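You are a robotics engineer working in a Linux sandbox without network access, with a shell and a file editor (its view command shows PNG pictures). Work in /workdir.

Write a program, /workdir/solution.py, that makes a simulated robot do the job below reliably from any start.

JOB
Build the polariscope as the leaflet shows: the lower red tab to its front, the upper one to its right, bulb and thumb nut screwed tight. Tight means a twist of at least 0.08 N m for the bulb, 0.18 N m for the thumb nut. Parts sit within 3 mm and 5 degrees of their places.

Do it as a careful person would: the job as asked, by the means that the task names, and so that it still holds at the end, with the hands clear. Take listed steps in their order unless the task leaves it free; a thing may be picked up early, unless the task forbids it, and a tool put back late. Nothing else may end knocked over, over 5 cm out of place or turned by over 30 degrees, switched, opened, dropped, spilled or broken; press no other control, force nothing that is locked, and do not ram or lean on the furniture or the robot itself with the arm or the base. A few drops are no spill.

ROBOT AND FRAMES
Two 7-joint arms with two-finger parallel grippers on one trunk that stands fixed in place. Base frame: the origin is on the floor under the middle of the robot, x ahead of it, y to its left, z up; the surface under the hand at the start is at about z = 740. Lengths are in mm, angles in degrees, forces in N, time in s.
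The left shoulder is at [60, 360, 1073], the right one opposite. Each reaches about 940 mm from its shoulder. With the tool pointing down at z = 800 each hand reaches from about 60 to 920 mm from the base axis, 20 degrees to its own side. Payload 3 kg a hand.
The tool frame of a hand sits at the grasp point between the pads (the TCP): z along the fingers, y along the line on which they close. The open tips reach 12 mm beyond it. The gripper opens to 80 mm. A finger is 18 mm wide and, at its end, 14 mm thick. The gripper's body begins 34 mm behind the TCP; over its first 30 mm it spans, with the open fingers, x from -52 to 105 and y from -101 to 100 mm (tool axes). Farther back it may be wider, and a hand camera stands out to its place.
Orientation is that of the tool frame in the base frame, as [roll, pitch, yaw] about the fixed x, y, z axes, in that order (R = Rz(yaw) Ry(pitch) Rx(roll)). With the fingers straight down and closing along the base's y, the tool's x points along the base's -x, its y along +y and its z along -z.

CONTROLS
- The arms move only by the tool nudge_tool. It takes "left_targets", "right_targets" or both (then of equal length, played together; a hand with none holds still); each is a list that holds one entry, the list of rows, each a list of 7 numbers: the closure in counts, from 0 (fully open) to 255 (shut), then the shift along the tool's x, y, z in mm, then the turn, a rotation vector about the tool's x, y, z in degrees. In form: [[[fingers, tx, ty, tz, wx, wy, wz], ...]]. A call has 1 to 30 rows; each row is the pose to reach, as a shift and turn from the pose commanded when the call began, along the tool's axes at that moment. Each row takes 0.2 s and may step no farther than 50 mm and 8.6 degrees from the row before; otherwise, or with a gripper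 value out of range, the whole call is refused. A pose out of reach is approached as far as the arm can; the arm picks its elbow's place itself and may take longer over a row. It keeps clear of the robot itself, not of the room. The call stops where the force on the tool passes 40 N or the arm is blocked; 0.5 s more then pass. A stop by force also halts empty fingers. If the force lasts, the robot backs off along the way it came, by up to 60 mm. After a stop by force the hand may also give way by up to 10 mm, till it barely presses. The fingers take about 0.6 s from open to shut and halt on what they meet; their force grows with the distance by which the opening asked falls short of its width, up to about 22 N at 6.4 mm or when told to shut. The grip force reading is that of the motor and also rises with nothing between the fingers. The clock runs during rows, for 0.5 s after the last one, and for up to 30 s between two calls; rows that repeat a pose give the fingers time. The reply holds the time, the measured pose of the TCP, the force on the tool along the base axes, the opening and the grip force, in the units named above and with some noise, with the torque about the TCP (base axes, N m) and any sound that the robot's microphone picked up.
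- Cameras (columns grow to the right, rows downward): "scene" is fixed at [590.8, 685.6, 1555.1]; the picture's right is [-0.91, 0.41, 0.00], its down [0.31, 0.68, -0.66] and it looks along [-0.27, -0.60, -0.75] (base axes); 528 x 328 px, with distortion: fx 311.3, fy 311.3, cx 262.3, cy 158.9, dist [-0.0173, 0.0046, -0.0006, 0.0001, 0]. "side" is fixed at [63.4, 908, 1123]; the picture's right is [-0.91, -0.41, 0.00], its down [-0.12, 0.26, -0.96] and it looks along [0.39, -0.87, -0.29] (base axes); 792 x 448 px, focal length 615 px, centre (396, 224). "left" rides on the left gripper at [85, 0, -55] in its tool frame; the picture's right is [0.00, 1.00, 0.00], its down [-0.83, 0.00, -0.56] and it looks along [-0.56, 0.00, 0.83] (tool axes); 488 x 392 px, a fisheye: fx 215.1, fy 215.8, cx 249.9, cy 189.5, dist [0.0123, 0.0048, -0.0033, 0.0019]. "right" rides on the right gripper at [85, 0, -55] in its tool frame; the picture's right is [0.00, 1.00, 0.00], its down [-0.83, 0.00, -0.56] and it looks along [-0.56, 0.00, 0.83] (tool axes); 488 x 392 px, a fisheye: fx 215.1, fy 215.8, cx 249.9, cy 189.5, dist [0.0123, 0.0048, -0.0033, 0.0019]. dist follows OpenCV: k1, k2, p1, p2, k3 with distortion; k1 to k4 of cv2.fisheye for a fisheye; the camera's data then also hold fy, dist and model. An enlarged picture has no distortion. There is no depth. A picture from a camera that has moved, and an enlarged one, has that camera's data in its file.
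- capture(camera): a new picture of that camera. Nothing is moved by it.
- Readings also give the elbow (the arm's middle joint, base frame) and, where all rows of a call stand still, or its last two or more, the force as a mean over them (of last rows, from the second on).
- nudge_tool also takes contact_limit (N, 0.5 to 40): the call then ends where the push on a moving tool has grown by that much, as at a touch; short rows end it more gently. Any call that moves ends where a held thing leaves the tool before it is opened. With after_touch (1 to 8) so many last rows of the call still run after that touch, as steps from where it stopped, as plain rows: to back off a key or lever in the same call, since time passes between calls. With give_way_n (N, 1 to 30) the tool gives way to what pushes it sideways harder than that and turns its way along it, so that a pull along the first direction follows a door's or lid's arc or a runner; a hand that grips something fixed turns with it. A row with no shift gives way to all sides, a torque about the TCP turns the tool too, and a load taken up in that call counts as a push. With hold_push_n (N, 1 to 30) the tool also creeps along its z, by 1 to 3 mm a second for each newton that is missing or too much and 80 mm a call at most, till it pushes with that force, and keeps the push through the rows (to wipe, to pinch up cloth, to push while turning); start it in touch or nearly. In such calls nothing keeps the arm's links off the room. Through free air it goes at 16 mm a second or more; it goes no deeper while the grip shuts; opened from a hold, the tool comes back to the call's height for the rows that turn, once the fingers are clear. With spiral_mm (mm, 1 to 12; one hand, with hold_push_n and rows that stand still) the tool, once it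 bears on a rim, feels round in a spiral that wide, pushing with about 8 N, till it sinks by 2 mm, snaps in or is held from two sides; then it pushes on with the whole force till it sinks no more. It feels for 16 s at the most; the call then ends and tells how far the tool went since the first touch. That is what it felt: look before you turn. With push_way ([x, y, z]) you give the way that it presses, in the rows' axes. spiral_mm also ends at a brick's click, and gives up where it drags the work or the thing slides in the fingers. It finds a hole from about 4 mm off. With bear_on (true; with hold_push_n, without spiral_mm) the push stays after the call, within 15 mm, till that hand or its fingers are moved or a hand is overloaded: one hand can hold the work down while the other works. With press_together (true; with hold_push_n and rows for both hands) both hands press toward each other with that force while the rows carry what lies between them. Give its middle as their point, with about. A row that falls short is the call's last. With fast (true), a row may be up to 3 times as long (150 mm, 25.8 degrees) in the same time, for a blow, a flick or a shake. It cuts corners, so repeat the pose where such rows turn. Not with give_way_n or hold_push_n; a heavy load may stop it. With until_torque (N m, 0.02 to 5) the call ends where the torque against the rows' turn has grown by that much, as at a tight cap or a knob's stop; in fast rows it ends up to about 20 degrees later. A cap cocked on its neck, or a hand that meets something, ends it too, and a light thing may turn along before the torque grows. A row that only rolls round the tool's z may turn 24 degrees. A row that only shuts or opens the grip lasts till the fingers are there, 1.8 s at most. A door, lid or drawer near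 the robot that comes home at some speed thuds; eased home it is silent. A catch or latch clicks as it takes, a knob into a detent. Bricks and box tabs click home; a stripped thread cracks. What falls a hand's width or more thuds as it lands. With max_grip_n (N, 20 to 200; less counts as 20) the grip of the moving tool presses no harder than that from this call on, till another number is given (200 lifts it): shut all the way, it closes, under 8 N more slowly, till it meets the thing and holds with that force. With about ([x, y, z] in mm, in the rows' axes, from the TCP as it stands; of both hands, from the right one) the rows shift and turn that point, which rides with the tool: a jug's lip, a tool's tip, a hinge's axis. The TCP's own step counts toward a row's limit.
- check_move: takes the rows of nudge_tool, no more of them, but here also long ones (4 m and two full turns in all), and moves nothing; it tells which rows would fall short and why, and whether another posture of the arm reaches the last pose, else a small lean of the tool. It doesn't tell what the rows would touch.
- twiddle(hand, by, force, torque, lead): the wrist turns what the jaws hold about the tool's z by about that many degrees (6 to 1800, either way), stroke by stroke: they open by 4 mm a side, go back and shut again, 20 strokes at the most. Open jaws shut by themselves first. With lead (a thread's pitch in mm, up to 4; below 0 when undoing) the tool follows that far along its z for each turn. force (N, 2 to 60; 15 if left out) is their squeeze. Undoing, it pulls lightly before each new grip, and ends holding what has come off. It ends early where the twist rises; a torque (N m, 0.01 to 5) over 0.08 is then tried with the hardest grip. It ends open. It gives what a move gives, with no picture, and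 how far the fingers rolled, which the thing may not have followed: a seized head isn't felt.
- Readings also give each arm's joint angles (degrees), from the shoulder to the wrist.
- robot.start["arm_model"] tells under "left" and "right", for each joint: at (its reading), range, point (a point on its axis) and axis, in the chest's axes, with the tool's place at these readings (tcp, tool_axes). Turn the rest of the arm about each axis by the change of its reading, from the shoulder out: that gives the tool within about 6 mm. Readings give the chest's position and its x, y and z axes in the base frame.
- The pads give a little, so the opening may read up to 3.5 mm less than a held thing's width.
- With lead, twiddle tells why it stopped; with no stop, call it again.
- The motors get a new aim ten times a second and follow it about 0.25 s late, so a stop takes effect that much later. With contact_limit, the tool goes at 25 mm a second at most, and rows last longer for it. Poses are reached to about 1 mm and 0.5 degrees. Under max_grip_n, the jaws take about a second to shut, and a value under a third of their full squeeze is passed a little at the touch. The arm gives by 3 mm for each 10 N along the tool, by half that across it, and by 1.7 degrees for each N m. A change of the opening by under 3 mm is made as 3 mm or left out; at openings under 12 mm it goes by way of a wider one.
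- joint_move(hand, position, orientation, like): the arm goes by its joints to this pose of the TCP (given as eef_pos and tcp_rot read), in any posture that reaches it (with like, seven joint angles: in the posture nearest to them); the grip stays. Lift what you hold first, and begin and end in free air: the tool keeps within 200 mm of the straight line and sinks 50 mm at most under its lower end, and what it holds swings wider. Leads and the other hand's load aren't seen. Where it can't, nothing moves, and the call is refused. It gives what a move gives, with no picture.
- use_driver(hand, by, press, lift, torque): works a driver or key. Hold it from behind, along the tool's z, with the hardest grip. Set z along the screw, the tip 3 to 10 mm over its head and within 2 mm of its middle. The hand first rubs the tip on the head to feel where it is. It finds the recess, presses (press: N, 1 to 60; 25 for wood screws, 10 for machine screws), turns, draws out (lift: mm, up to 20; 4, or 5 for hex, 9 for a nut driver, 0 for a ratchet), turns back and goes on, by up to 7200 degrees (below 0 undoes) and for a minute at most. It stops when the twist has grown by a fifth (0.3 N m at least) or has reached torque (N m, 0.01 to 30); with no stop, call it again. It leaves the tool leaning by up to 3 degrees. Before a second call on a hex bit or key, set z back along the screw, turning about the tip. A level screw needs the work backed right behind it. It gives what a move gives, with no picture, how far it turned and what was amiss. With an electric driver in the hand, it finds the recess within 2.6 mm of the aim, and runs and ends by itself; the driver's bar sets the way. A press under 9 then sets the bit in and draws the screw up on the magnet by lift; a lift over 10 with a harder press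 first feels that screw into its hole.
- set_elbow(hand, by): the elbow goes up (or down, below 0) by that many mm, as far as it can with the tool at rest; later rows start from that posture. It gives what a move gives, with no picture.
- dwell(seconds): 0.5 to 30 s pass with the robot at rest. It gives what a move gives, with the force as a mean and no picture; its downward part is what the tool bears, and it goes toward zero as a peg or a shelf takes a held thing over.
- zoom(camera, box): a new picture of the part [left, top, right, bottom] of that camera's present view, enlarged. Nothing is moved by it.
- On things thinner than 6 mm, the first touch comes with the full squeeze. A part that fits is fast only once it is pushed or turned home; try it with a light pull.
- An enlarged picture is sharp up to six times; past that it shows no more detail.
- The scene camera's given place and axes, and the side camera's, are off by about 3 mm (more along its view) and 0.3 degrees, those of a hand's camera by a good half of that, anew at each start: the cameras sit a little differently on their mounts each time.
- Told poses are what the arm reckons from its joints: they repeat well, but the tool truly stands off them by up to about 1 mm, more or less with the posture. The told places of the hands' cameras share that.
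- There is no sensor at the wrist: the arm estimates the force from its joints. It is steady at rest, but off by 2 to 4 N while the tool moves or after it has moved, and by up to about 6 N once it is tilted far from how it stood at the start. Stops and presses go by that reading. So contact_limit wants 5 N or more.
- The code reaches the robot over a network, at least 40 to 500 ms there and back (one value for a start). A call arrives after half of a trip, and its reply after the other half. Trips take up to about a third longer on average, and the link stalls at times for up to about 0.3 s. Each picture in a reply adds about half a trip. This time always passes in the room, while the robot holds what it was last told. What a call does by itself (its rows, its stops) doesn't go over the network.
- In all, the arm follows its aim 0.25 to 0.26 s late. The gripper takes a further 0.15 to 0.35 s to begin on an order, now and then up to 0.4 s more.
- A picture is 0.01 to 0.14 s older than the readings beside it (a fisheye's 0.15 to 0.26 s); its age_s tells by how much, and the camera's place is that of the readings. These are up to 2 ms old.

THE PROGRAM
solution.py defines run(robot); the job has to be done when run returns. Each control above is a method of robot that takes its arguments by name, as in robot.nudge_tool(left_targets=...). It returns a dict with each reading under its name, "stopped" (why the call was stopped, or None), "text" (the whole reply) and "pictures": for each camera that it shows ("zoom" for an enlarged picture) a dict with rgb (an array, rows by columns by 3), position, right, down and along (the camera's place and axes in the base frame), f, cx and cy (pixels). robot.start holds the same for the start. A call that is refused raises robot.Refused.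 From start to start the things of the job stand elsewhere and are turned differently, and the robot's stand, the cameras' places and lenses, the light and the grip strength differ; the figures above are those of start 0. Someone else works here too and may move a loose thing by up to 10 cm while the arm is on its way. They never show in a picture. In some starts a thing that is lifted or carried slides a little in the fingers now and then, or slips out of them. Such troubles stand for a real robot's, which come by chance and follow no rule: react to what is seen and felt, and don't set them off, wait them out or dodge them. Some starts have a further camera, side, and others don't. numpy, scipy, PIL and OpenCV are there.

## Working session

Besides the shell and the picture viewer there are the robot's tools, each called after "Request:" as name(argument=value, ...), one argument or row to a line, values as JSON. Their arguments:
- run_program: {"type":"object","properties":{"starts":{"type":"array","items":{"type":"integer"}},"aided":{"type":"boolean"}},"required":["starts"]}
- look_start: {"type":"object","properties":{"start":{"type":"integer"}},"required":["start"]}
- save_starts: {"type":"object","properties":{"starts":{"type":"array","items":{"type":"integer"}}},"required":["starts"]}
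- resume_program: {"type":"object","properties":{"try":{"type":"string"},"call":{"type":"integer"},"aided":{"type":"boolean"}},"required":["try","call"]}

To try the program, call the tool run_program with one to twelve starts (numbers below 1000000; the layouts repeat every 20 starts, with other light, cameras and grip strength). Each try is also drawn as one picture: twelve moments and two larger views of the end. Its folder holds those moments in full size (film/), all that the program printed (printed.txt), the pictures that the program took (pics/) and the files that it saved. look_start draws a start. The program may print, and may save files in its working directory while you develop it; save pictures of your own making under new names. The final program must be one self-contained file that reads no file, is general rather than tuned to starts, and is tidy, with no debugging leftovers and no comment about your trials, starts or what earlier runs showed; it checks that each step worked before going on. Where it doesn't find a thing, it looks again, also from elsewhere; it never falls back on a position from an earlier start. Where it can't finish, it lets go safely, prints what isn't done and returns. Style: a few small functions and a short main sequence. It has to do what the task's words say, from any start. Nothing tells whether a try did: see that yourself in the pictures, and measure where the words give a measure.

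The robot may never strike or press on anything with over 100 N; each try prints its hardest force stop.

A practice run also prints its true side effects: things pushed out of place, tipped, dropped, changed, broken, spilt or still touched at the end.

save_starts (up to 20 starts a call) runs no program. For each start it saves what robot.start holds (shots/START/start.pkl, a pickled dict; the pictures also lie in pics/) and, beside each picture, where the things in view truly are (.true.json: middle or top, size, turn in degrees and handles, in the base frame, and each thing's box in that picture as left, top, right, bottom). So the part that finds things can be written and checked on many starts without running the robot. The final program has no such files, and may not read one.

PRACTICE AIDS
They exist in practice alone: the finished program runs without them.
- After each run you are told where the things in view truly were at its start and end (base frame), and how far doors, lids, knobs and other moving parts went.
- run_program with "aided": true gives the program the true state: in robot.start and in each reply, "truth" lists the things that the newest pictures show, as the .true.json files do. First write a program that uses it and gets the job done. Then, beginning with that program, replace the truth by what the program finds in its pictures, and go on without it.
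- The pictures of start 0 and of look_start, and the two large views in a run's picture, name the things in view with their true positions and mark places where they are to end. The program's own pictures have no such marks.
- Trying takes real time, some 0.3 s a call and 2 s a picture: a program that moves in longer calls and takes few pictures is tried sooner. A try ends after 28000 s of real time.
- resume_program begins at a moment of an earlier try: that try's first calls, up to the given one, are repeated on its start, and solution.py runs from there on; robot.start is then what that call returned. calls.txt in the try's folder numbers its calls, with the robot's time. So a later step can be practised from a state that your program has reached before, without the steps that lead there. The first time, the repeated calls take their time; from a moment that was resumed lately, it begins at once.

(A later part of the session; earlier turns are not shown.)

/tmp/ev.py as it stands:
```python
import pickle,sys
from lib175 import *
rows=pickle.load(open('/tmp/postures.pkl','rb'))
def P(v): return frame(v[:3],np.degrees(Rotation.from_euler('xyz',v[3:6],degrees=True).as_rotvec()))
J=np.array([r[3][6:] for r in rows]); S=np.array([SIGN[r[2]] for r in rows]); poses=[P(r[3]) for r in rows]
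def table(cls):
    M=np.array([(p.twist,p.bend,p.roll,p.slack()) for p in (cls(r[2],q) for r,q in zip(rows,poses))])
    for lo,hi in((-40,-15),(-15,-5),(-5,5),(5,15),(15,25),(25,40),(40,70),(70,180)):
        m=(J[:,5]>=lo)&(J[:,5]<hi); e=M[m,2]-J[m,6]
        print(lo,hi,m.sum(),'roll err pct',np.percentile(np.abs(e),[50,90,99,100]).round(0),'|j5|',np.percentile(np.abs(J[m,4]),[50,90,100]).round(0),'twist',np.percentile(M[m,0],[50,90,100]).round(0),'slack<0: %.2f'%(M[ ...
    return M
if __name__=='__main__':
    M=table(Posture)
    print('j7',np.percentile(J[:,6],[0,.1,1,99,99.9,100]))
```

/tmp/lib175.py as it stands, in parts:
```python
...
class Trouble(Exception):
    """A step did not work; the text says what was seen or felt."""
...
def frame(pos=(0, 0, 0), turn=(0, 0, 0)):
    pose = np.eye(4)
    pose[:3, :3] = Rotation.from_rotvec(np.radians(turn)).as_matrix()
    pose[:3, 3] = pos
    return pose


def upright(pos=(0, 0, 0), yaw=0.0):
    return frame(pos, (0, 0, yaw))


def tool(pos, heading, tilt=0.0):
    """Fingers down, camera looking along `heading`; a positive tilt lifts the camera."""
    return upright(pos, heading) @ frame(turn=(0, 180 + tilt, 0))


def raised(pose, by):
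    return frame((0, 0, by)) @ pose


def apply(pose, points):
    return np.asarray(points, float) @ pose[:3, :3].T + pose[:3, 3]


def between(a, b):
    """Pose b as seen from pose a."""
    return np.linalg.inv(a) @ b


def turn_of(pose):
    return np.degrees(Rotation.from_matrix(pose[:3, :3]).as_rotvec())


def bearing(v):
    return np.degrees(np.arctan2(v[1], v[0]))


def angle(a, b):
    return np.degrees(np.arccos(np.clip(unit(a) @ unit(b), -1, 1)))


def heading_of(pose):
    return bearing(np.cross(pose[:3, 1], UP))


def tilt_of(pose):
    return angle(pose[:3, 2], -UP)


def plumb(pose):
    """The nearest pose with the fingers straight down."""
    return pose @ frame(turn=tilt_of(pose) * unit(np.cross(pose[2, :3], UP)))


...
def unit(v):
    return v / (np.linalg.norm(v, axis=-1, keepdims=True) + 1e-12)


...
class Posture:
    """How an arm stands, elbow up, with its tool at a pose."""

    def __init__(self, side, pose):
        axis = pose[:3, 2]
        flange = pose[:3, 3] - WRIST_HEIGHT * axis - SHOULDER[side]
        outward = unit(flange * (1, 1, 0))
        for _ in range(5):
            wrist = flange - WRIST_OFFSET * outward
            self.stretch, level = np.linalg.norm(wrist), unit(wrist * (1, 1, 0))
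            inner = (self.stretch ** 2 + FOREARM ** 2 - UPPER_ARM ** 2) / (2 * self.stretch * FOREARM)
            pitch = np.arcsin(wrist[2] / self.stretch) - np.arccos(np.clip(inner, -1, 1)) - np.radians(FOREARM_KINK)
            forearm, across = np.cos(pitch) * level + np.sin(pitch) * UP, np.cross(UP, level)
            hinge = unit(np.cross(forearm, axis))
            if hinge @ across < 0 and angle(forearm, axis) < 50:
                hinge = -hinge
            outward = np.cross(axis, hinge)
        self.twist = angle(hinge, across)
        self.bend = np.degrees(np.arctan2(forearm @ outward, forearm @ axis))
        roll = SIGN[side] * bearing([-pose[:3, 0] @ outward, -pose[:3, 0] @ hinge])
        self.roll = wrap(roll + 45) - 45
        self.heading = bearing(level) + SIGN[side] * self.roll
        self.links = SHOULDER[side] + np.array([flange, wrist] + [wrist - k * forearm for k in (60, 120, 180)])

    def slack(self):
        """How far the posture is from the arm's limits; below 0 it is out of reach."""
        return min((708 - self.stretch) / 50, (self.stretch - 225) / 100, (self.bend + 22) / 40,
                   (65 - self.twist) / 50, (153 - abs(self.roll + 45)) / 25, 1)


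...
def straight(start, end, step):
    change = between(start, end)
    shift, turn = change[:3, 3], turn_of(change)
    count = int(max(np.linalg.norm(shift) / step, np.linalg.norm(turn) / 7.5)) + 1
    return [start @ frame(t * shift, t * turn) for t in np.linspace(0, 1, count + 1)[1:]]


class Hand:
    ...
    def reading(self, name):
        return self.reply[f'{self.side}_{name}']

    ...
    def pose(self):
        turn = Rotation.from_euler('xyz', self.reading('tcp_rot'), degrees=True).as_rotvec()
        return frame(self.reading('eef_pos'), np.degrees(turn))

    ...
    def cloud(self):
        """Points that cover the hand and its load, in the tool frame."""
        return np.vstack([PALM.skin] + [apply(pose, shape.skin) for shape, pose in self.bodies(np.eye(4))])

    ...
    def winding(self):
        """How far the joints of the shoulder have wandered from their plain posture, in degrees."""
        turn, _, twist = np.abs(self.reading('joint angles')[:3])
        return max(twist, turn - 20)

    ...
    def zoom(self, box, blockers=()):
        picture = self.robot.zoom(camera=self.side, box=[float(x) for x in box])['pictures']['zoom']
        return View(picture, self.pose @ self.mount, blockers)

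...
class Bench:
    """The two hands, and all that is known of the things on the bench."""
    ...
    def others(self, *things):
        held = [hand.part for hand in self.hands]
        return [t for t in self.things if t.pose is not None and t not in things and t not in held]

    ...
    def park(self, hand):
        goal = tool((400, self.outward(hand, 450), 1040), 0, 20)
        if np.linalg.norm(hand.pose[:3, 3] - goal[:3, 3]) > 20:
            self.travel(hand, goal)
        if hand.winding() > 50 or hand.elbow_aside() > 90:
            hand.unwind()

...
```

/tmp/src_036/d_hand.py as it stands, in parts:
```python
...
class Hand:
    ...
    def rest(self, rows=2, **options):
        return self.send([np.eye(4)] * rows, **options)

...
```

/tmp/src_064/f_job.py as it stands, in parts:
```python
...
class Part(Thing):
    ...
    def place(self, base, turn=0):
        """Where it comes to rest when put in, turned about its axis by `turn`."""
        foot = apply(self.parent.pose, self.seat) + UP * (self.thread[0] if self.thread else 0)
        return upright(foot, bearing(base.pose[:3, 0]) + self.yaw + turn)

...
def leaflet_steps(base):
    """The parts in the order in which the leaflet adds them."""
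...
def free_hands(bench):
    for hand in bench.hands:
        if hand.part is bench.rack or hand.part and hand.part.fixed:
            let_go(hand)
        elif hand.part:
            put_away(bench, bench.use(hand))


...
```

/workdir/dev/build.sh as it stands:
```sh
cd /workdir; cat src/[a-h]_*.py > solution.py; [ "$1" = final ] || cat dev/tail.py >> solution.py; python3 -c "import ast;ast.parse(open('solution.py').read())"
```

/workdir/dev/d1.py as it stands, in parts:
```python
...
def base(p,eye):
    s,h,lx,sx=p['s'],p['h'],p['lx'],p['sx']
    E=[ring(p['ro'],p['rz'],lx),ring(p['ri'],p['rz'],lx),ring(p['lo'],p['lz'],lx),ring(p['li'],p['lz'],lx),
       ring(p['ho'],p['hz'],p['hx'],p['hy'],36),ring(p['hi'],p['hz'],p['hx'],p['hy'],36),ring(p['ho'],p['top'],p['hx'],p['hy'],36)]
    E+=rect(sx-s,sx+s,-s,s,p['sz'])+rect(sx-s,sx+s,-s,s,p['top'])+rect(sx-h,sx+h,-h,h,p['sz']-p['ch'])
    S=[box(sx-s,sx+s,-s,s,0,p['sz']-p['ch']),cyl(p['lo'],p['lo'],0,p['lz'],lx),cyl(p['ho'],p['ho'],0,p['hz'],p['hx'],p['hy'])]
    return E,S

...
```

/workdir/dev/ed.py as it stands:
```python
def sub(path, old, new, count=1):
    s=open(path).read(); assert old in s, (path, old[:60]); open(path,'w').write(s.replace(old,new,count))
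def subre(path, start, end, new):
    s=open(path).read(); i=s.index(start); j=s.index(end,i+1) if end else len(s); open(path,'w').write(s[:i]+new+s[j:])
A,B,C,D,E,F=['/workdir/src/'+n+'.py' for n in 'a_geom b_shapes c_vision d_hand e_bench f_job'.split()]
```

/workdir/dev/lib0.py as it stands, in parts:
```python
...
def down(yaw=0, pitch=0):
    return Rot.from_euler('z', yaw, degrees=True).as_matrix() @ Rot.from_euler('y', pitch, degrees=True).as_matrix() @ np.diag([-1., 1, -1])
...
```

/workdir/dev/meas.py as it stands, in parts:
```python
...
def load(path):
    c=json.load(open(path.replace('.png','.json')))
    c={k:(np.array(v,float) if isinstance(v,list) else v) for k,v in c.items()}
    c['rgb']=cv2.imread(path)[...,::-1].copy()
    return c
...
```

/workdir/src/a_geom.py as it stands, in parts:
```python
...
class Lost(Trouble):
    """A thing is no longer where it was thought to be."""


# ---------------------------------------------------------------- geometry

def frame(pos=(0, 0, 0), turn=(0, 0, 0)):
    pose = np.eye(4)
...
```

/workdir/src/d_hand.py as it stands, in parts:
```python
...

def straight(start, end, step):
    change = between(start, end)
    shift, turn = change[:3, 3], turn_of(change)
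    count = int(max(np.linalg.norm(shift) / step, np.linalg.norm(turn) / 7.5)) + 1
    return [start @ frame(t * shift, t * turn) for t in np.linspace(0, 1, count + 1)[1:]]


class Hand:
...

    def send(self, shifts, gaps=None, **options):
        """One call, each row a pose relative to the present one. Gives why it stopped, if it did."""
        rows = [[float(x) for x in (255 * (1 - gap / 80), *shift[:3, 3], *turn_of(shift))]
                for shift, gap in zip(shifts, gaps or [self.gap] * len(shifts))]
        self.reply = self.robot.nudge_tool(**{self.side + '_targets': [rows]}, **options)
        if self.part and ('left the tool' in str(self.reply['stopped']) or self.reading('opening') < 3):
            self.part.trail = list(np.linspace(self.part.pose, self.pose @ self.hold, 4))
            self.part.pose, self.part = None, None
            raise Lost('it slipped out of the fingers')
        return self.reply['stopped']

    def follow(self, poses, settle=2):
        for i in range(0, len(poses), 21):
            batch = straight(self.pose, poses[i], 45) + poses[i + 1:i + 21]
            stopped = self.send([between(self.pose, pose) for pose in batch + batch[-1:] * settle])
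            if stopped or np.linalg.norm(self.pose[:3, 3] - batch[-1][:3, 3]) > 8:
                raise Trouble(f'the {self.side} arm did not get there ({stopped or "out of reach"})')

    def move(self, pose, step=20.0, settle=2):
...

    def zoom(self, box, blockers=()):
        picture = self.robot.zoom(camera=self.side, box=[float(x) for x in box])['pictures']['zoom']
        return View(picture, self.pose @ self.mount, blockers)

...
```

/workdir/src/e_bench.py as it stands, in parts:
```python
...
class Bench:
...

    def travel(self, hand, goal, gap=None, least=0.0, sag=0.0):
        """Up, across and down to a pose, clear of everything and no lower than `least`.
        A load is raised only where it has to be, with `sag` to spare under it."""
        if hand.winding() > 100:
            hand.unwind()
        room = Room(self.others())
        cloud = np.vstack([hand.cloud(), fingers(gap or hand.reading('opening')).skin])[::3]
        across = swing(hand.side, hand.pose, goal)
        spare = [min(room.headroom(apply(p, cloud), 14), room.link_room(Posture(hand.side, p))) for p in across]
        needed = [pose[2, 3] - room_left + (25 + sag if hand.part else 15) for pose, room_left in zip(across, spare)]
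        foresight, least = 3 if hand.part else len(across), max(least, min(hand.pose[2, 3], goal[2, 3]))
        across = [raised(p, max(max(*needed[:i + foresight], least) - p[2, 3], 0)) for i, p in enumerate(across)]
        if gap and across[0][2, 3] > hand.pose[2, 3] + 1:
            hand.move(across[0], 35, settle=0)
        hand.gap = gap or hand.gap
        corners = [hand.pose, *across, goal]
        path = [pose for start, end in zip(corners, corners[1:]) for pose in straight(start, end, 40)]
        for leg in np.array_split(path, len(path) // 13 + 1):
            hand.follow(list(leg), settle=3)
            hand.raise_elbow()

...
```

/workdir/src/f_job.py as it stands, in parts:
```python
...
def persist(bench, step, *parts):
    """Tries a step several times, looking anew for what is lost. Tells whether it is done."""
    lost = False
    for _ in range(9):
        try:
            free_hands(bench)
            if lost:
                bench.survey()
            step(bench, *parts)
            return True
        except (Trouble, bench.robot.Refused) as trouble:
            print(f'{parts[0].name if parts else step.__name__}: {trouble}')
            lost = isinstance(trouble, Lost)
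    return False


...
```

View /workdir/pics/s179.png

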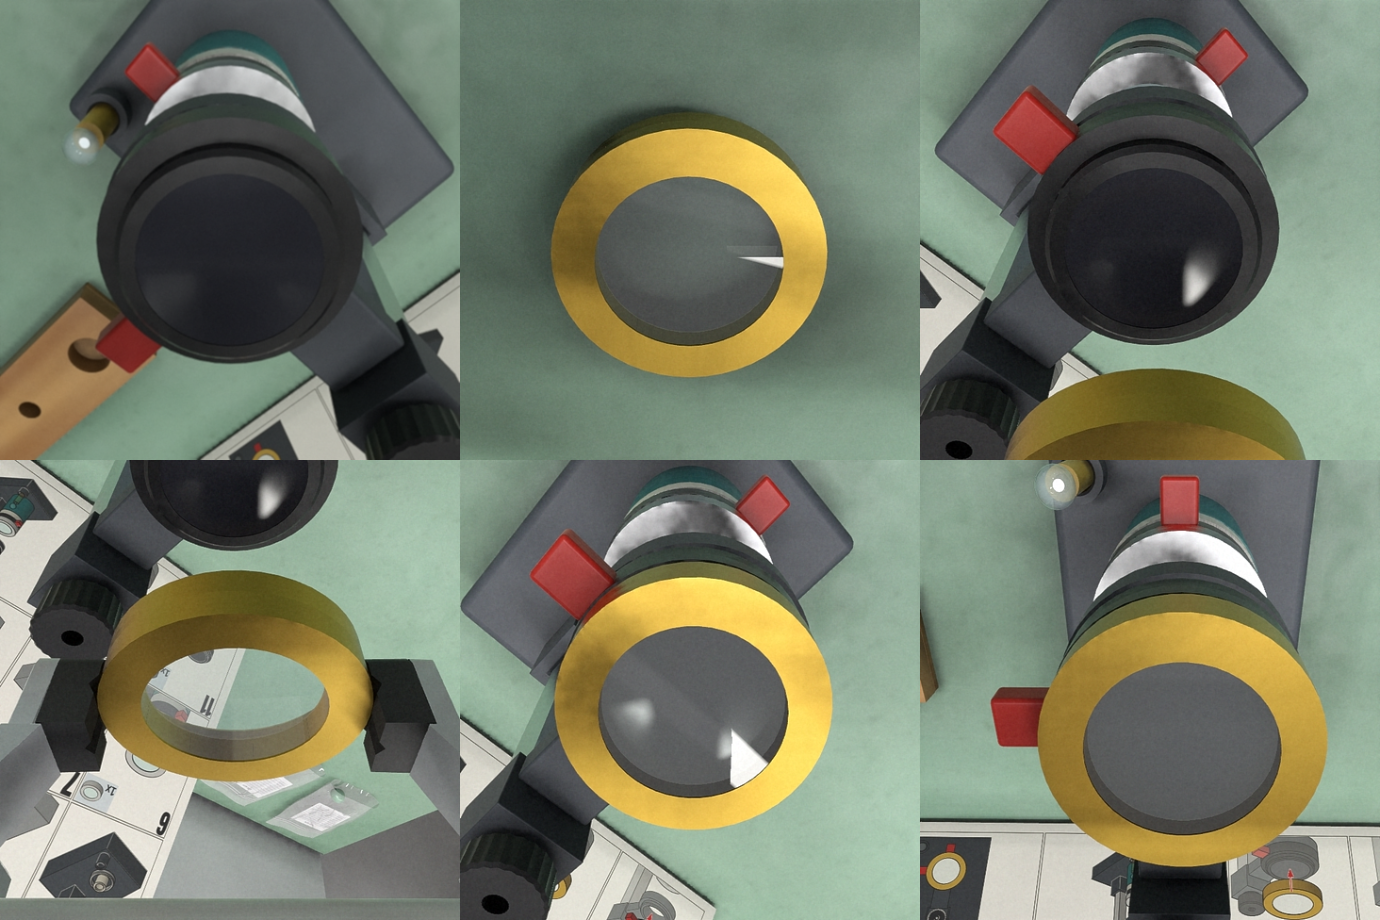

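```bash
cd /workdir; tail -1 runs/065_start172/calls.txt; cat runs/065_start172/printed.txt; cat > solution.py <<'E'
def run(robot):
    for t in robot.capture(camera='scene')['truth']:
        print({k: v for k, v in t.items() if k not in ('box', 'handles', 'boxes')})
E
```

```text
338 825.1 s nudge_tool
```

Request:
resume_program(
  try="065_start179",
  call=349,
  aided=true,
)

```text
start 179: the program ran to its end; ended at 804 s after 1 calls; force stops 0; side effects: none; picture: runs/073_start179/film.png
truly, at the start (base frame, mm): lamp housing middle [626.0, 204.0, 771.0], turned 173.0 degrees; diffuser ring middle [615.0, 322.0, 749.0], turned 6.0 degrees; polarising filter middle [470.0, -71.0, 749.0], turned 89.0 degrees; stage ring middle [436.0, 206.0, 746.0], turned -69.0 degrees; conoscope rod middle [586.0, -227.0, 779.0], turned -91.0 degrees; square column middle [589.0, -102.0, 833.0], turned -91.0 degrees; filter arm middle [655.0, 470.0, 753.0], turned 11.0 degrees; polarising filter middle [396.0, 82.0, 749.0], turned 179.0 degrees; magnifier ring middle [423.0, -218.0, 746.0], turned -89.0 degrees; bulb middle [661.0, -105.0, 753.0], turned -23.0 degrees; thumb nut middle [519.0, -201.0, 748.0], turned -132.0 degrees; parts rack middle [588.0, -167.0, 750.0], turned -91.0 degrees; polariscope base middle [570.0, 70.0, 775.0], turned -90.0 degrees; leaflet middle [811.0, 58.0, 873.0], turned -90.0 degrees
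truly, at the end (base frame, mm): lamp housing middle [544.0, 70.0, 805.0], turned 158.0 degrees; diffuser ring middle [544.0, 70.0, 839.0], turned -24.0 degrees; polarising filter middle [538.0, 69.0, 852.0], turned -90.0 degrees; stage ring middle [544.0, 70.0, 861.0], turned -84.0 degrees; conoscope rod middle [507.0, 27.0, 807.0], turned -75.0 degrees; square column middle [614.0, 70.0, 861.0], turned -90.0 degrees; filter arm middle [570.0, 70.0, 928.0], turned -90.0 degrees; polarising filter middle [544.0, 64.0, 936.0], turned 0.0 degrees; magnifier ring middle [544.0, 71.0, 947.0], turned -55.0 degrees; bulb middle [544.0, 70.0, 801.0], turned -36.0 degrees; thumb nut middle [613.0, 70.0, 950.0], turned 77.0 degrees; parts rack middle [588.0, -167.0, 750.0], turned -91.0 degrees
{'name': 'lamp housing', 'centre': [544.0, 70.0, 805.0], 'size': [58.0, 58.0, 62.0], 'yaw': 158.0, 'tilt': 0, 'foot_top_z': [774.0, 835.0]}
{'name': 'diffuser ring', 'centre': [544.0, 70.0, 839.0], 'size': [58.0, 58.0, 18.0], 'yaw': -24.0, 'tilt': 0, 'foot_top_z': [830.0, 847.0]}
{'name': 'polarising filter', 'centre': [538.0, 69.0, 852.0], 'size': [58.0, 71.0, 18.0], 'yaw': -90.0, 'tilt': 0, 'foot_top_z': [842.0, 861.0]}
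{'name': 'stage ring', 'centre': [544.0, 70.0, 861.0], 'size': [58.0, 58.0, 12.0], 'yaw': -84.0, 'tilt': 0, 'foot_top_z': [854.0, 867.0]}
{'name': 'conoscope rod', 'centre': [507.0, 27.0, 807.0], 'size': [14.0, 14.0, 66.0], 'yaw': -75.0, 'tilt': 0, 'foot_top_z': [774.0, 840.0]}
{'name': 'square column', 'centre': [614.0, 70.0, 861.0], 'size': [18.0, 18.0, 174.0], 'yaw': -90.0, 'tilt': 1, 'foot_top_z': [774.0, 948.0]}
{'name': 'filter arm', 'centre': [570.0, 70.0, 928.0], 'size': [58.0, 113.0, 26.0], 'yaw': -90.0, 'tilt': 1, 'foot_top_z': [915.0, 942.0]}
{'name': 'polarising filter', 'centre': [544.0, 64.0, 936.0], 'size': [58.0, 71.0, 18.0], 'yaw': 0.0, 'tilt': 1, 'foot_top_z': [927.0, 945.0]}
{'name': 'magnifier ring', 'centre': [544.0, 71.0, 947.0], 'size': [58.0, 58.0, 12.0], 'yaw': -55.0, 'tilt': 1, 'foot_top_z': [940.0, 953.0]}
{'name': 'bulb', 'centre': [544.0, 70.0, 801.0], 'size': [26.0, 26.0, 52.0], 'yaw': -36.0, 'tilt': 0, 'foot_top_z': [775.0, 827.0]}
{'name': 'thumb nut', 'centre': [613.0, 70.0, 950.0], 'size': [26.0, 26.0, 16.0], 'yaw': 77.0, 'tilt': 1, 'foot_top_z': [942.0, 958.0]}
{'name': 'parts rack', 'centre': [588.0, -167.0, 750.0], 'size': [190.0, 60.0, 21.0], 'yaw': -91.0, 'tilt': 0, 'foot_top_z': [740.0, 761.0]}
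```

```bash
cd /workdir; cat solution.py; diff -r src /tmp/src_064 && echo same; cat dev/ed.py
```

```text
def run(robot):
    for t in robot.capture(camera='scene')['truth']:
        print({k: v for k, v in t.items() if k not in ('box', 'handles', 'boxes')})
same
def sub(path, old, new, count=1):
    s=open(path).read(); assert old in s, (path, old[:60]); open(path,'w').write(s.replace(old,new,count))
def subre(path, start, end, new):
    s=open(path).read(); i=s.index(start); j=s.index(end,i+1) if end else len(s); open(path,'w').write(s[:i]+new+s[j:])
A,B,C,D,E,F=['/workdir/src/'+n+'.py' for n in 'a_geom b_shapes c_vision d_hand e_bench f_job'.split()]
```

Request:
resume_program(
  try="065_start172",
  call=338,
  aided=true,
)

```text
start 172: the program ran to its end; ended at 826 s after 1 calls; force stops 0; side effects: none; picture: runs/074_start172/film.png
truly, at the start (base frame, mm): lamp housing middle [639.0, 163.0, 771.0], turned -110.0 degrees; diffuser ring middle [665.0, 273.0, 749.0], turned -95.0 degrees; polarising filter middle [530.0, 158.0, 749.0], turned -133.0 degrees; stage ring middle [390.0, 215.0, 746.0], turned 171.0 degrees; conoscope rod middle [579.0, -214.0, 779.0], turned -94.0 degrees; square column middle [588.0, -89.0, 833.0], turned -94.0 degrees; filter arm middle [536.0, 323.0, 753.0], turned 135.0 degrees; polarising filter middle [757.0, -195.0, 749.0], turned 169.0 degrees; magnifier ring middle [489.0, -387.0, 746.0], turned -180.0 degrees; bulb middle [583.0, -154.0, 772.0], turned -94.0 degrees; thumb nut middle [520.0, -291.0, 748.0], turned 112.0 degrees; polariscope base middle [570.0, 20.0, 775.0], turned -90.0 degrees; leaflet middle [849.0, 85.0, 873.0], turned -84.0 degrees; parts rack middle [583.0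, -154.0, 750.0], turned -94.0 degrees
truly, at the end (base frame, mm): lamp housing middle [543.0, 21.0, 805.0], turned -126.0 degrees; diffuser ring middle [543.0, 22.0, 839.0], turned -110.0 degrees; polarising filter middle [543.0, 15.0, 936.0], turned 0.0 degrees; stage ring middle [543.0, 22.0, 861.0], turned 170.0 degrees; conoscope rod middle [505.0, -22.0, 807.0], turned -61.0 degrees; square column middle [613.0, 20.0, 861.0], turned -90.0 degrees; filter arm middle [569.0, 21.0, 928.0], turned -91.0 degrees; polarising filter middle [537.0, 22.0, 852.0], turned -89.0 degrees; magnifier ring middle [543.0, 21.0, 945.0], turned -135.0 degrees; bulb middle [543.0, 21.0, 801.0], turned -101.0 degrees; thumb nut middle [611.0, 20.0, 950.0], turned -65.0 degrees
{'name': 'lamp housing', 'centre': [543.0, 21.0, 805.0], 'size': [58.0, 58.0, 62.0], 'yaw': -126.0, 'tilt': 0, 'foot_top_z': [774.0, 835.0]}
{'name': 'diffuser ring', 'centre': [543.0, 22.0, 839.0], 'size': [58.0, 58.0, 18.0], 'yaw': -110.0, 'tilt': 0, 'foot_top_z': [830.0, 847.0]}
{'name': 'polarising filter', 'centre': [543.0, 15.0, 936.0], 'size': [58.0, 71.0, 18.0], 'yaw': 0.0, 'tilt': 1, 'foot_top_z': [927.0, 945.0]}
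{'name': 'stage ring', 'centre': [543.0, 22.0, 861.0], 'size': [58.0, 58.0, 12.0], 'yaw': 170.0, 'tilt': 0, 'foot_top_z': [855.0, 867.0]}
{'name': 'conoscope rod', 'centre': [505.0, -22.0, 807.0], 'size': [14.0, 14.0, 66.0], 'yaw': -61.0, 'tilt': 0, 'foot_top_z': [774.0, 840.0]}
{'name': 'square column', 'centre': [613.0, 20.0, 861.0], 'size': [18.0, 18.0, 174.0], 'yaw': -90.0, 'tilt': 1, 'foot_top_z': [774.0, 948.0]}
{'name': 'filter arm', 'centre': [569.0, 21.0, 928.0], 'size': [58.0, 113.0, 26.0], 'yaw': -91.0, 'tilt': 1, 'foot_top_z': [915.0, 942.0]}
{'name': 'polarising filter', 'centre': [537.0, 22.0, 852.0], 'size': [58.0, 71.0, 18.0], 'yaw': -89.0, 'tilt': 0, 'foot_top_z': [843.0, 861.0]}
{'name': 'magnifier ring', 'centre': [543.0, 21.0, 945.0], 'size': [58.0, 58.0, 12.0], 'yaw': -135.0, 'tilt': 0, 'foot_top_z': [939.0, 952.0]}
{'name': 'bulb', 'centre': [543.0, 21.0, 801.0], 'size': [26.0, 26.0, 52.0], 'yaw': -101.0, 'tilt': 0, 'foot_top_z': [775.0, 827.0]}
{'name': 'thumb nut', 'centre': [611.0, 20.0, 950.0], 'size': [26.0, 26.0, 16.0], 'yaw': -65.0, 'tilt': 1, 'foot_top_z': [942.0, 958.0]}
```

```bash
cd /workdir/dev; python3 - <<'E'
from ed import *
sub(D,'''    """How an arm stands, elbow up, with its tool at a pose."""
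''','''    """How an arm stands, elbow up, with its tool at a pose. A nearly straight wrist is taken to bend in the
    arm's own plane, since a small swing of the elbow makes up for the rest."""
''')
sub(D,'''            hinge = unit(np.cross(forearm, axis))
            if hinge @ across < 0 and angle(forearm, axis) < 50:
                hinge = -hinge
            outward = np.cross(axis, hinge)
        self.twist = angle(hinge, across)
''','''            normal = np.cross(forearm, axis)
            if normal @ across < 0 and angle(forearm, axis) < 50:
                normal = -normal
            bent = min(np.linalg.norm(normal) / 0.45, 1) ** 2
            outward = unit(np.cross(axis, bent * unit(normal) + (1 - bent) * across))
        hinge = np.cross(outward, axis)
        self.twist = angle(normal + 0.05 * (1 - bent) * across, across)
''')
E
cd /workdir; cat src/[a-e]_*.py > /tmp/libnew.py; cd /tmp; cat > ev2.py <<'E'
import ev,libnew,lib175,numpy as np
from lib175 import tool,wrap
A=ev.table(lib175.Posture); print(); B=ev.table(libnew.Posture)
print('changed roll >5:',(np.abs(A[:,2]-B[:,2])>5).sum(),'slack sign change',((A[:,3]>0)&(B[:,3]<0)).sum(),((A[:,3]<0)&(B[:,3]>0)).sum())
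for pos in ([399.9,-21.8,975.7],[444,17,966],[444,27,966],[444,27,945],[444,27,1015]):
    p=libnew.Posture('right',ev.P(np.r_[pos,-179.7,-29.6,44.9])); print(pos,'twist %.0f bend %.0f roll %.0f heading %.0f slack %.2f'%(p.twist,p.bend,p.roll,p.heading,p.slack()))
rng=np.random.default_rng(0)
for lib in (lib175,libnew):
    rng=np.random.default_rng(0); ok=flips=0; worst=[]
    for _ in range(6000):
        pos=np.array([rng.uniform(280,650),rng.uniform(-450,150),rng.uniform(755,980)]); h=rng.uniform(0,360); t=rng.choice([0,-15,15,30,30,20,-30])
        p=lib.Posture('right',tool(pos,h,t))
        if p.slack()>0:
            ok+=1
            d=max(abs(lib.Posture('right',tool(pos+rng.uniform(-1,1,3)*(45,45,0)+(0,0,rng.uniform(0,60)),h,t)).heading-p.heading) for _ in range(3))
            flips+=d>180; worst.append(d)
    print(lib.__name__,ok,'flips',flips,np.percentile(worst,[90,99,99.9]).round())
E
python3 ev2.py
```

```text
-40 -15 8 roll err pct [35. 74. 85. 86.] |j5| [16. 25. 35.] twist [32. 54. 54.] slack<0: 1.00
-15 -5 11 roll err pct [102. 302. 303. 303.] |j5| [ 65.  90. 139.] twist [77. 85. 86.] slack<0: 0.55
-5 5 126 roll err pct [ 11.  37. 259. 314.] |j5| [13. 27. 62.] twist [ 3. 31. 82.] slack<0: 0.06
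5 15 1073 roll err pct [  8.  19.  28. 173.] |j5| [ 10.  26. 126.] twist [ 1.  2. 77.] slack<0: 0.00
15 25 1677 roll err pct [ 7. 16. 22. 97.] |j5| [ 10.  22. 131.] twist [ 0.  1. 76.] slack<0: 0.01
25 40 3786 roll err pct [ 6. 13. 22. 74.] |j5| [ 9. 21. 84.] twist [ 0.  2. 87.] slack<0: 0.00
40 70 5687 roll err pct [  3.   8.  17. 177.] |j5| [  5.  19. 126.] twist [  0.   9. 126.] slack<0: 0.00
70 180 3277 roll err pct [ 2.  8. 22. 30.] |j5| [  6.  20. 111.] twist [  4.  10. 110.] slack<0: 0.01

-40 -15 8 roll err pct [35. 74. 85. 86.] |j5| [16. 25. 35.] twist [32. 54. 54.] slack<0: 1.00
-15 -5 11 roll err pct [59. 80. 82. 83.] |j5| [ 65.  90. 139.] twist [27. 48. 79.] slack<0: 0.09
-5 5 126 roll err pct [ 10.  20.  67. 115.] |j5| [13. 27. 62.] twist [ 2. 10. 87.] slack<0: 0.02
5 15 1073 roll err pct [  8.  19.  27. 173.] |j5| [ 10.  26. 126.] twist [ 1.  2. 88.] slack<0: 0.00
15 25 1677 roll err pct [ 7. 16. 23. 97.] |j5| [ 10.  22. 131.] twist [ 0.  1. 81.] slack<0: 0.01
25 40 3786 roll err pct [ 6. 13. 23. 74.] |j5| [ 9. 21. 84.] twist [ 0.  2. 87.] slack<0: 0.00
40 70 5687 roll err pct [  3.   8.  17. 177.] |j5| [  5.  19. 126.] twist [  0.   9. 126.] slack<0: 0.00
70 180 3277 roll err pct [ 2.  8. 22. 30.] |j5| [  6.  20. 111.] twist [  4.  10. 110.] slack<0: 0.01
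changed roll >5: 126 slack sign change 0 10
[399.9, -21.8, 975.7] twist 5 bend 2 roll -180 heading 225 slack 0.59
[444, 17, 966] twist 8 bend 2 roll -181 heading 225 slack 0.60
[444, 27, 966] twist 2 bend 2 roll -180 heading 225 slack 0.60
[444, 27, 945] twist 2 bend -1 roll -180 heading 225 slack 0.52
[444, 27, 1015] twist 1 bend 10 roll -180 heading 225 slack 0.72
lib175 4288 flips 49 [ 11. 230. 319.]
libnew 4350 flips 2 [ 7. 15. 46.]
```

```bash
cd /tmp; cat > ev3.py <<'E'
import ev,libnew,lib175,numpy as np
from lib175 import *
for r,q in zip(ev.rows,ev.poses):
    j=r[3][6:]
    if (j[5]<12 and abs(j[4])>35) or j[6]<-195 or j[6]>108:
        a,b=lib175.Posture(r[2],q),libnew.Posture(r[2],q)
        print(r[0],r[1],r[2][0],q[:3,3].round(),'h%.0f t%.0f'%(heading_of(q),tilt_of(q)),j.round().astype(int),'| old %.0f %.0f %.2f | new tw%.0f b%.0f r%.0f s%.2f'%(a.twist,a.roll,a.slack(),b.twist,b.bend,b.roll,b.slack()))
E
python3 ev3.py
```

```text
031_start1 21 r [ 440. -169.  757.] h116 t0 [  3  25  16 146 -36  12 -63] | old 0 -89 0.76 | new tw0 b8 r-89 s0.76
033_start51 32 r [ 380. -149.  757.] h90 t0 [ 14  22  11 154 -37   6 -29] | old 4 -60 0.64 | new tw2 b4 r-57 s0.64
033_start51 214 r [498. -89. 921.] h42 t35 [-55  36  72 146 -46   4  15] | old 79 -78 -0.29 | new tw85 b20 r-64 s-0.40
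033_start51 345 l [339. 101. 754.] h-37 t1 [ 28  22   7 154 -36   5  33] | old 10 14 0.63 | new tw5 b3 r6 s0.62
034_start55 249 l [404. 353. 800.] h-174 t0 [  47   10  -36  163   34   10 -197] | old 3 -171 0.39 | new tw2 b8 r-172 s0.39
034_start55 250 l [404. 353. 764.] h-174 t0 [  19   17   -8  160   40    4 -202] | old 4 -169 0.51 | new tw1 b1 r-172 s0.51
035_start65 144 r [ 373. -139.  754.] h21 t0 [ 16  22  11 153 -41   6  45] | old 3 16 0.63 | new tw2 b3 r14 s0.63
036_start75 42 r [ 400. -141.  760.] h45 t0 [  3  24  21 149 -44  12  20] | old 0 -13 0.73 | new tw0 b7 r-12 s0.73
037_start75 219 l [403. 353. 800.] h-173 t0 [  46   10  -36  163   34   10 -196] | old 2 -171 0.38 | new tw1 b8 r-172 s0.38
037_start75 220 l [404. 354. 765.] h-173 t0 [  21   17  -10  160   40    4 -201] | old 8 -165 0.52 | new tw3 b2 r-172 s0.52
037_start75 289 r [443.  18. 952.] h-135 t29 [  78    4  -30  147   18    0 -195] | old 53 118 -0.41 | new tw1 b-0 r-181 s0.55
037_start75 290 r [443.  18. 944.] h-135 t29 [  72    5  -23  146   29    0 -204] | old 7 -173 0.52 | new tw8 b-1 r-181 s0.52
041_start81 21 r [ 441. -167.  757.] h116 t0 [  3  25  17 146 -36  12 -62] | old 1 -90 0.76 | new tw1 b8 r-89 s0.76
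041_start82 50 r [487. -67. 934.] h46 t36 [-56  37  76 147 -40   6  10] | old 77 -76 -0.23 | new tw79 b23 r-68 s-0.28
041_start91 33 r [ 380. -149.  756.] h90 t0 [ 16  22  10 154 -36   6 -30] | old 1 -56 0.64 | new tw0 b4 r-57 s0.64
050_start135 285 r [445.  20. 953.] h-135 t30 [  75    4  -26  147   21    0 -197] | old 66 116 -0.32 | new tw4 b-1 r-180 s0.53
050_start135 286 r [444.  21. 944.] h-135 t31 [  64    6  -14  146   24   -2 -199] | old 2 -178 0.47 | new tw2 b-3 r-180 s0.47
050_start141 26 r [ 460. -431.  760.] h0 t0 [-33  23  15 150 -37  10  18] | old 3 -8 0.73 | new tw2 b7 r-10 s0.73
051_start123 47 r [395. -82. 886.] h5 t29 [-53 -17  89 157 -62  -3  97] | old 76 127 -0.78 | new tw87 b-22 r-18 s-0.43
051_start123 132 l [393.  82. 886.] h-5 t28 [-72  -1 107 153 -84  12 111] | old 73 124 -0.64 | new tw88 b21 r122 s-0.57
051_start123 133 l [428.  62. 927.] h-33 t43 [ -59   33   86  148 -131   19  110] | old 6 13 -0.23 | new tw6 b-31 r13 s-0.23
051_start123 135 l [461.  44. 966.] h-63 t55 [ -50   47   71  130 -139  -11   91] | old 79 49 -0.62 | new tw79 b-47 r49 s-0.62
052_start123 6 r [365. -99. 850.] h-20 t15 [-25   6  62 156 -55  22 108] | old 46 103 0.22 | new tw46 b15 r84 s0.38
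052_start123 47 r [365. -99. 850.] h20 t15 [  4   4  27 158 -60   5  70] | old 30 39 0.68 | new tw59 b-1 r20 s0.12
052_start123 125 l [366.  99. 850.] h20 t15 [-21   6  58 156 -56  22 109] | old 48 104 0.17 | new tw48 b16 r84 s0.35
052_start123 139 l [366. 101. 850.] h-20 t15 [-29   8  59 157 -70  10  76] | old 35 44 0.61 | new tw63 b-1 r20 s0.05
053_start123 32 r [428. -78. 917.] h-4 t40 [125  32 -89 161 -35 -24  94] | old 54 8 -0.19 | new tw54 b-29 r8 s-0.19
053_start123 35 r [ 424. -132.  952.] h-1 t34 [ 165   14 -143  165  -48  -12   80] | old 83 134 -1.03 | new tw25 b-12 r33 s0.18
054_start123 3 r [ 425. -135.  953.] h-1 t34 [ 165   14 -145  163  -58  -12   88] | old 15 21 0.16 | new tw22 b-11 r34 s0.16
054_start123 4 r [ 425. -139.  954.] h-1 t34 [ 165   13 -147  161  -71  -11   98] | old 25 14 0.15 | new tw22 b-11 r34 s0.15
054_start123 5 r [ 425. -141.  954.] h-1 t33 [ 165   12 -149  157  -88  -11  114] | old 27 12 0.15 | new tw21 b-10 r34 s0.14
054_start123 12 r [ 424. -141.  955.] h-1 t33 [ 156   13 -140  156  -90  -13  117] | old 28 12 0.14 | new tw20 b-10 r34 s0.14
055_start123 10 r [ 423. -132.  952.] h-1 t34 [ 165   15 -142  165  -48  -12   80] | old 86 -222 -0.95 | new tw29 b-12 r32 s0.17
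055_start123 11 r [ 423. -137.  954.] h-9 t33 [ 165   16 -144  162  -65   -8  102] | old 82 -22 -0.34 | new tw48 b-12 r34 s0.20
055_start123 16 r [ 424. -144.  950.] h-9 t33 [ 161   16 -141  163  -65   -9  102] | old 77 -19 -0.24 | new tw46 b-12 r34 s0.17
056_start123 10 r [ 424. -131.  953.] h-1 t34 [ 165   14 -142  165  -48  -12   80] | old 85 -223 -1.01 | new tw27 b-12 r33 s0.17
056_start123 11 r [ 424. -132.  958.] h-1 t34 [ 165   15 -145  163  -62  -12   92] | old 39 5 0.20 | new tw28 b-11 r33 s0.17
057_start160 24 r [ 400. -134.  758.] h98 t0 [ 12  23  14 150 -36  10 -38] | old 1 -64 0.72 | new tw1 b7 r-65 s0.72
061_start151 38 r [ 379. -149.  757.] h90 t0 [ 12  22  12 153 -40   7 -27] | old 2 -55 0.65 | new tw1 b4 r-56 s0.65
063_start142 360 r [345. -56. 754.] h45 t0 [ 25  24  15 148 -36  11  29] | old 2 3 0.74 | new tw1 b7 r2 s0.74
```

```bash
cd /tmp; cat > ev3.py <<'E'
import ev,libnew,lib175,numpy as np
from lib175 import *
for r,q in zip(ev.rows,ev.poses):
    j=r[3][6:]; b=libnew.Posture(r[2],q)
    if abs(j[6]-b.roll)>60 and not r[0].startswith(('053','054','055','056')):
        print(r[0],r[1],r[2][0],q[:3,3].round(),'h%.0f t%.0f'%(heading_of(q),tilt_of(q)),j.round().astype(int),'| tw%.0f b%.0f r%.0f s%.2f'%(b.twist,b.bend,b.roll,b.slack()))
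E
python3 ev3.py; cd /workdir; grep -n "swing(\|unwind\|winding" src/*.py dev/*.py | cut -c1-170
```

```text
033_start51 214 r [498. -89. 921.] h42 t35 [-55  36  72 146 -46   4  15] | tw85 b20 r-64 s-0.40
033_start51 215 r [484. -42. 992.] h90 t52 [-58  77  88 130 -33  50 -28] | tw59 b67 r-91 s0.12
035_start68 38 r [472. -43. 945.] h59 t39 [-56  45  81 145 -35  13  -6] | tw71 b32 r-80 s-0.13
036_start75 37 r [448. -68. 971.] h45 t36 [-68  46  89 150 -60  16  29] | tw72 b22 r-55 s-0.15
036_start75 38 r [452. -64. 975.] h50 t38 [-68  51  89 149 -59  20  22] | tw69 b27 r-70 s-0.09
039_start78 35 l [482.  52. 966.] h-74 t44 [-61  58  85 140 -29  29 -23] | tw64 b48 r-86 s0.03
041_start82 50 r [487. -67. 934.] h46 t36 [-56  37  76 147 -40   6  10] | tw79 b23 r-68 s-0.28
041_start82 51 r [ 490.  -25. 1002.] h90 t52 [-55  75  89 128 -31  49 -28] | tw59 b67 r-88 s0.12
050_start135 37 r [448. -68. 969.] h42 t35 [-68  40  89 150 -62  13  35] | tw79 b17 r-47 s-0.29
050_start135 38 r [458. -59. 973.] h53 t39 [-66  53  87 147 -59  20  19] | tw70 b29 r-73 s-0.11
050_start135 39 r [455. -56. 985.] h54 t39 [-67  50  90 148 -52  19  15] | tw68 b29 r-71 s-0.06
051_start123 47 r [395. -82. 886.] h5 t29 [-53 -17  89 157 -62  -3  97] | tw87 b-22 r-18 s-0.43
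051_start123 133 l [428.  62. 927.] h-33 t43 [ -59   33   86  148 -131   19  110] | tw6 b-31 r13 s-0.23
051_start123 137 l [ 490.   26. 1003.] h-90 t65 [-60  89  87 134 -40  38 -26] | tw76 b68 r-100 s-0.22
src/d_hand.py:43:def swing(side, start, end):
src/d_hand.py:156:    def winding(self):
src/d_hand.py:161:    def unwind(self):
src/e_bench.py:123:        if hand.winding() > 100:
src/e_bench.py:124:            hand.unwind()
src/e_bench.py:127:        across = swing(hand.side, hand.pose, goal)
src/e_bench.py:168:        if hand.winding() > 50 or hand.elbow_aside() > 90:
src/e_bench.py:169:            hand.unwind()
```

```bash
cd /workdir/dev; python3 - <<'E'
from ed import *
sub(A,'''    """A thing is no longer where it was thought to be."""
''','''    """A thing is no longer where it was thought to be."""


class Knock(Lost):
    """An arm has run into something that was not thought to be there."""
''')
subre(D,'def swing(side, start, end):','def straight(','')
sub(D,'''    def send(self, shifts''','''    def lowest(self):
        return apply(self.pose, self.cloud())[:, 2].min()

    def swing(self, end):
        """Poses from the present one to another, turning the way round that the wrist allows."""
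        start, now = self.pose, Posture(self.side, self.pose)
        laps = SIGN[self.side] * round((self.reading('joint angles')[6] - now.roll) / 360)
        about_up = Posture(self.side, end).heading - now.heading - 360 * laps
        rest = turn_of(between(upright(yaw=about_up) @ start, end))
        steps = max(np.linalg.norm((end - start)[:3, 3]) / 35, (abs(about_up) + np.linalg.norm(rest)) / 7.5)
        poses = [upright(yaw=t * about_up) @ start @ frame(turn=t * rest) for t in np.linspace(0, 1, int(steps) + 2)]
        for pose, position in zip(poses, np.linspace(start[:3, 3], end[:3, 3], len(poses))):
            pose[:3, 3] = position
        return poses

    def send(self, shifts''')
sub(D,'''            if stopped or np.linalg.norm(self.pose[:3, 3] - batch[-1][:3, 3]) > 8:
                raise Trouble(f'the {self.side} arm did not get there ({stopped or "out of reach"})')
''','''            if stopped:
                raise Knock(stopped)
            if np.linalg.norm(self.pose[:3, 3] - batch[-1][:3, 3]) > 8:
                raise Trouble(f'the {self.side} arm does not reach there')
''')
subre(D,'    def unwind(self):','    def zoom(','''    def rise(self, height):
        """Lifts the hand and its load to a height, or as far as the arm can. A wrist near its end rolls back."""
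        start, roll = self.pose, self.reading('joint angles')[6]
        back = upright(yaw=SIGN[self.side] * (roll - np.clip(roll, -180, 90)))
        high = raised(start, max(height - self.lowest(), 0)) @ back
        self.send([between(start, pose) for pose in straight(start, high, 20) + [high]])

    def unwind(self):
        """Brings the joints back to their plain posture, fingers down. On the way the hand swings wide."""
        goal = plumb(self.pose)
        like, posture = np.array(self.reading('joint angles'), float), Posture(self.side, goal)
        like[::2] = -SIGN[self.side] * bearing(posture.links[1] - SHOULDER[self.side]), 0, 0, posture.roll
        angles = Rotation.from_matrix(goal[:3, :3]).as_euler('xyz', degrees=True)
        with suppress(self.robot.Refused):
            self.reply = self.robot.joint_move(hand=self.side, position=goal[:3, 3].tolist(),
                                               orientation=angles.tolist(), like=like.tolist())
            if self.reply['stopped']:
                raise Knock(self.reply['stopped'])

''')
sub(E,'''    def travel(self, hand, goal''','''    def unwind(self, hand):
        """Sets an arm's joints right, but only once its hand is well over everything near."""
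        near = [t for t in self.others() if np.linalg.norm((t.pose - hand.pose)[:2, 3]) < 300]
        top = max([880] + [apply(thing.pose, thing.shape.skin)[:, 2].max() for thing in near])
        hand.rise(top + 140)
        if hand.lowest() > top + 60:
            hand.unwind()

    def travel(self, hand, goal''')
sub(E,'''> 100:
            hand.unwind()''','''> 100:
            self.unwind(hand)''')
sub(E,'''> 90:
            hand.unwind()''','''> 90:
            self.unwind(hand)''')
sub(E,'swing(hand.side, hand.pose, goal)','hand.swing(goal)')
sub(F,'''    """Tries a step several times, looking anew for what is lost. Tells whether it is done."""
    lost = False
    for _ in range(9):
        try:
            free_hands(bench)
            if lost:
''','''    """Tries a step several times, looking anew for what is lost, but not past a second knock.
    Tells whether it is done."""
    troubles = []
    while len(troubles) < 9 and sum(isinstance(trouble, Knock) for trouble in troubles) < 2:
        try:
            free_hands(bench)
            if troubles and isinstance(troubles[-1], Lost):
''')
sub(F,'''            lost = isinstance(trouble, Lost)
''','''            troubles.append(trouble)
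''')
E
cd /workdir; sh dev/build.sh; cat >> solution.py <<'E'

def _run(robot):
    robot.start = dict(robot.start, pictures={s: robot.capture(camera=s)['pictures'][s] for s in ('left', 'right')})
    bench = Bench(robot); parts = leaflet_steps(bench.base); bench.things += parts
    left, right = bench.hands
    for h in bench.hands: h.gap = h.reading('opening')
    bench.base.pose = upright((469, 20, 740), 0); bench.leaflet.pose = upright((721, 68, 740), 4); bench.rack.pose = upright((520, -211, 740), -5)
    for p in parts[:10]: p.pose = raised(p.place(bench.base), -p.thread[0] if p.thread else 0); p.fixed = p.parent.fixed = True
    print([(p.name, p.pose[:3, 3].round()) for p in parts[:10]][-3:])
    print(right.winding(), right.reading('joint angles'))
    bench.unwind(right); print(right.reading('joint angles'), right.pose[:3, 3], right.reply['stopped'])
    bench.park(right); print(right.reading('joint angles'), right.pose[:3, 3])
E
grep -n "^BASE\|^LEAFLET\|^RACK\b\|LAMP_AXIS *[,=]" src/b_shapes.py | cut -c1-200
```

```text
144:LAMP_AXIS, ROD_HOLDER, COLUMN_SOCKET = (-25, 0), (-62, -43), (45, 0)
147:BASE = Shape([block((78, 58), 0, 34, shows=''),
149:              Solid(24.4, 38.3, 39.5, LAMP_AXIS, taper=1.15, lines=[19.85], shows='top'),
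150:              Solid(12.1, 39.5, 48, LAMP_AXIS, lines=[8.6]), Solid(10.5, 34, 50, ROD_HOLDER, lines=[7.5]),
152:             dark=[border((70, 50), 30), circle(16, 36, LAMP_AXIS, 6)], table=[border((92, 72), 17)],
153:             pale=[circle(21.5, 39.5, LAMP_AXIS, 10), circle(10.3, 48, LAMP_AXIS, 8)])
154:RACK = Shape([block((30, 95), 0, 21)], 180,
179:LEAFLET = Shape([block((2, 212), 7 * k, 7 * k + 7, at=(4 * k - 95, 0), shows='') for k in range(39)], 360, 4.0,
```

Request:
resume_program(
  try="065_start175",
  call=351,
)

```text
start 175: the program ran to its end; ended at 905 s after 9 calls; force stops 0; side effects: none; picture: runs/075_start175/film.png
truly, at the start (base frame, mm): lamp housing middle [516.0, 166.0, 771.0], turned -20.0 degrees; diffuser ring middle [525.0, 273.0, 749.0], turned 29.0 degrees; polarising filter middle [322.0, 75.0, 749.0], turned -24.0 degrees; stage ring middle [326.0, 234.0, 746.0], turned 162.0 degrees; conoscope rod middle [514.0, -271.0, 779.0], turned -95.0 degrees; square column middle [525.0, -147.0, 833.0], turned -95.0 degrees; filter arm middle [400.0, 395.0, 753.0], turned -173.0 degrees; polarising filter middle [300.0, -319.0, 749.0], turned 179.0 degrees; magnifier ring middle [546.0, -409.0, 746.0], turned 127.0 degrees; bulb middle [451.0, -88.0, 753.0], turned 105.0 degrees; thumb nut middle [295.0, -93.0, 748.0], turned -136.0 degrees; parts rack middle [520.0, -211.0, 750.0], turned -95.0 degrees; polariscope base middle [470.0, 20.0, 775.0], turned -90.0 degrees; leaflet middle [721.0, 68.0, 873.0], turned -86.0 degrees; wipe box middle [810.0, -500.0, 770.0], turned -94.0 degrees
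truly, at the end (base frame, mm): lamp housing middle [444.0, 20.0, 805.0], turned -50.0 degrees; diffuser ring middle [444.0, 20.0, 839.0], turned -1.0 degrees; polarising filter middle [437.0, 20.0, 852.0], turned -90.0 degrees; stage ring middle [444.0, 20.0, 861.0], turned 147.0 degrees; conoscope rod middle [407.0, -23.0, 807.0], turned -75.0 degrees; square column middle [513.0, 20.0, 861.0], turned -90.0 degrees; filter arm middle [470.0, 20.0, 929.0], turned -90.0 degrees; polarising filter middle [443.0, 14.0, 936.0], turned -1.0 degrees; magnifier ring middle [546.0, -409.0, 746.0], turned 127.0 degrees; thumb nut middle [512.0, 20.0, 950.0], turned 96.0 degrees; parts rack middle [520.0, -211.0, 750.0], turned -95.0 degrees
[('filter arm', array([514.,  20., 916.])), ('thumb nut', array([514.,  20., 942.])), ('upper filter', array([444.,  20., 928.]))]
112.9 [132.9, 42.9, -84.1, 138.1, 90.4, 33.2, 119.3]
[90.8, -5.8, -44.1, 109.0, -4.2, 75.2, -205.9] [ 443.5   20.5 1168.4] None
[9.5, -22.2, -13.0, 143.3, -5.6, 78.7, 0.3] [ 400.1 -390.2 1040.3]
```

```bash
cd /workdir; sh dev/build.sh; cat > dev/near.py <<'E'
"""near misses in logged runs: rows that fell short, joints near their ends, joint_moves, big turns on the spot"""
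import pickle,glob,sys,numpy as np
for pre in sys.argv[1:]:
  for d in sorted(glob.glob('runs/%s*/log.pkl'%pre)):
    L=pickle.load(open(d,'rb')); cur=''; out=[]
    for e in L:
        if e['kind']=='enter' and e['name']=='install': cur=e['what'][0]
        if e['kind']!='call': continue
        r,a=e['reply'],e['args']
        if e['name']=='joint_move': out.append('#%d %s joint_move %s'%(e['n'],cur,a['hand'][0]))
        if e['name']!='nudge_tool': continue
        s='left' if 'left_targets' in a else 'right'; j=np.array(r[s+'_joint angles'])
        for l in r['text'].split('\n'):
            if 'out of reach' in l: out.append('#%d %s %s %s'%(e['n'],cur,j.round().astype(int),l.split('can:')[-1][:110]))
        if j[6]<-200 or j[6]>110 or abs(j[0])>125 or abs(j[2])>110: out.append('#%d %s %s %s'%(e['n'],cur,s[0],j.round().astype(int)))
    if out: print(d[5:-8],len(out)); print('  '+'\n  '.join(out[:6]))
E
python3 dev/near.py 057 061 066
```

```text
(no output)
```

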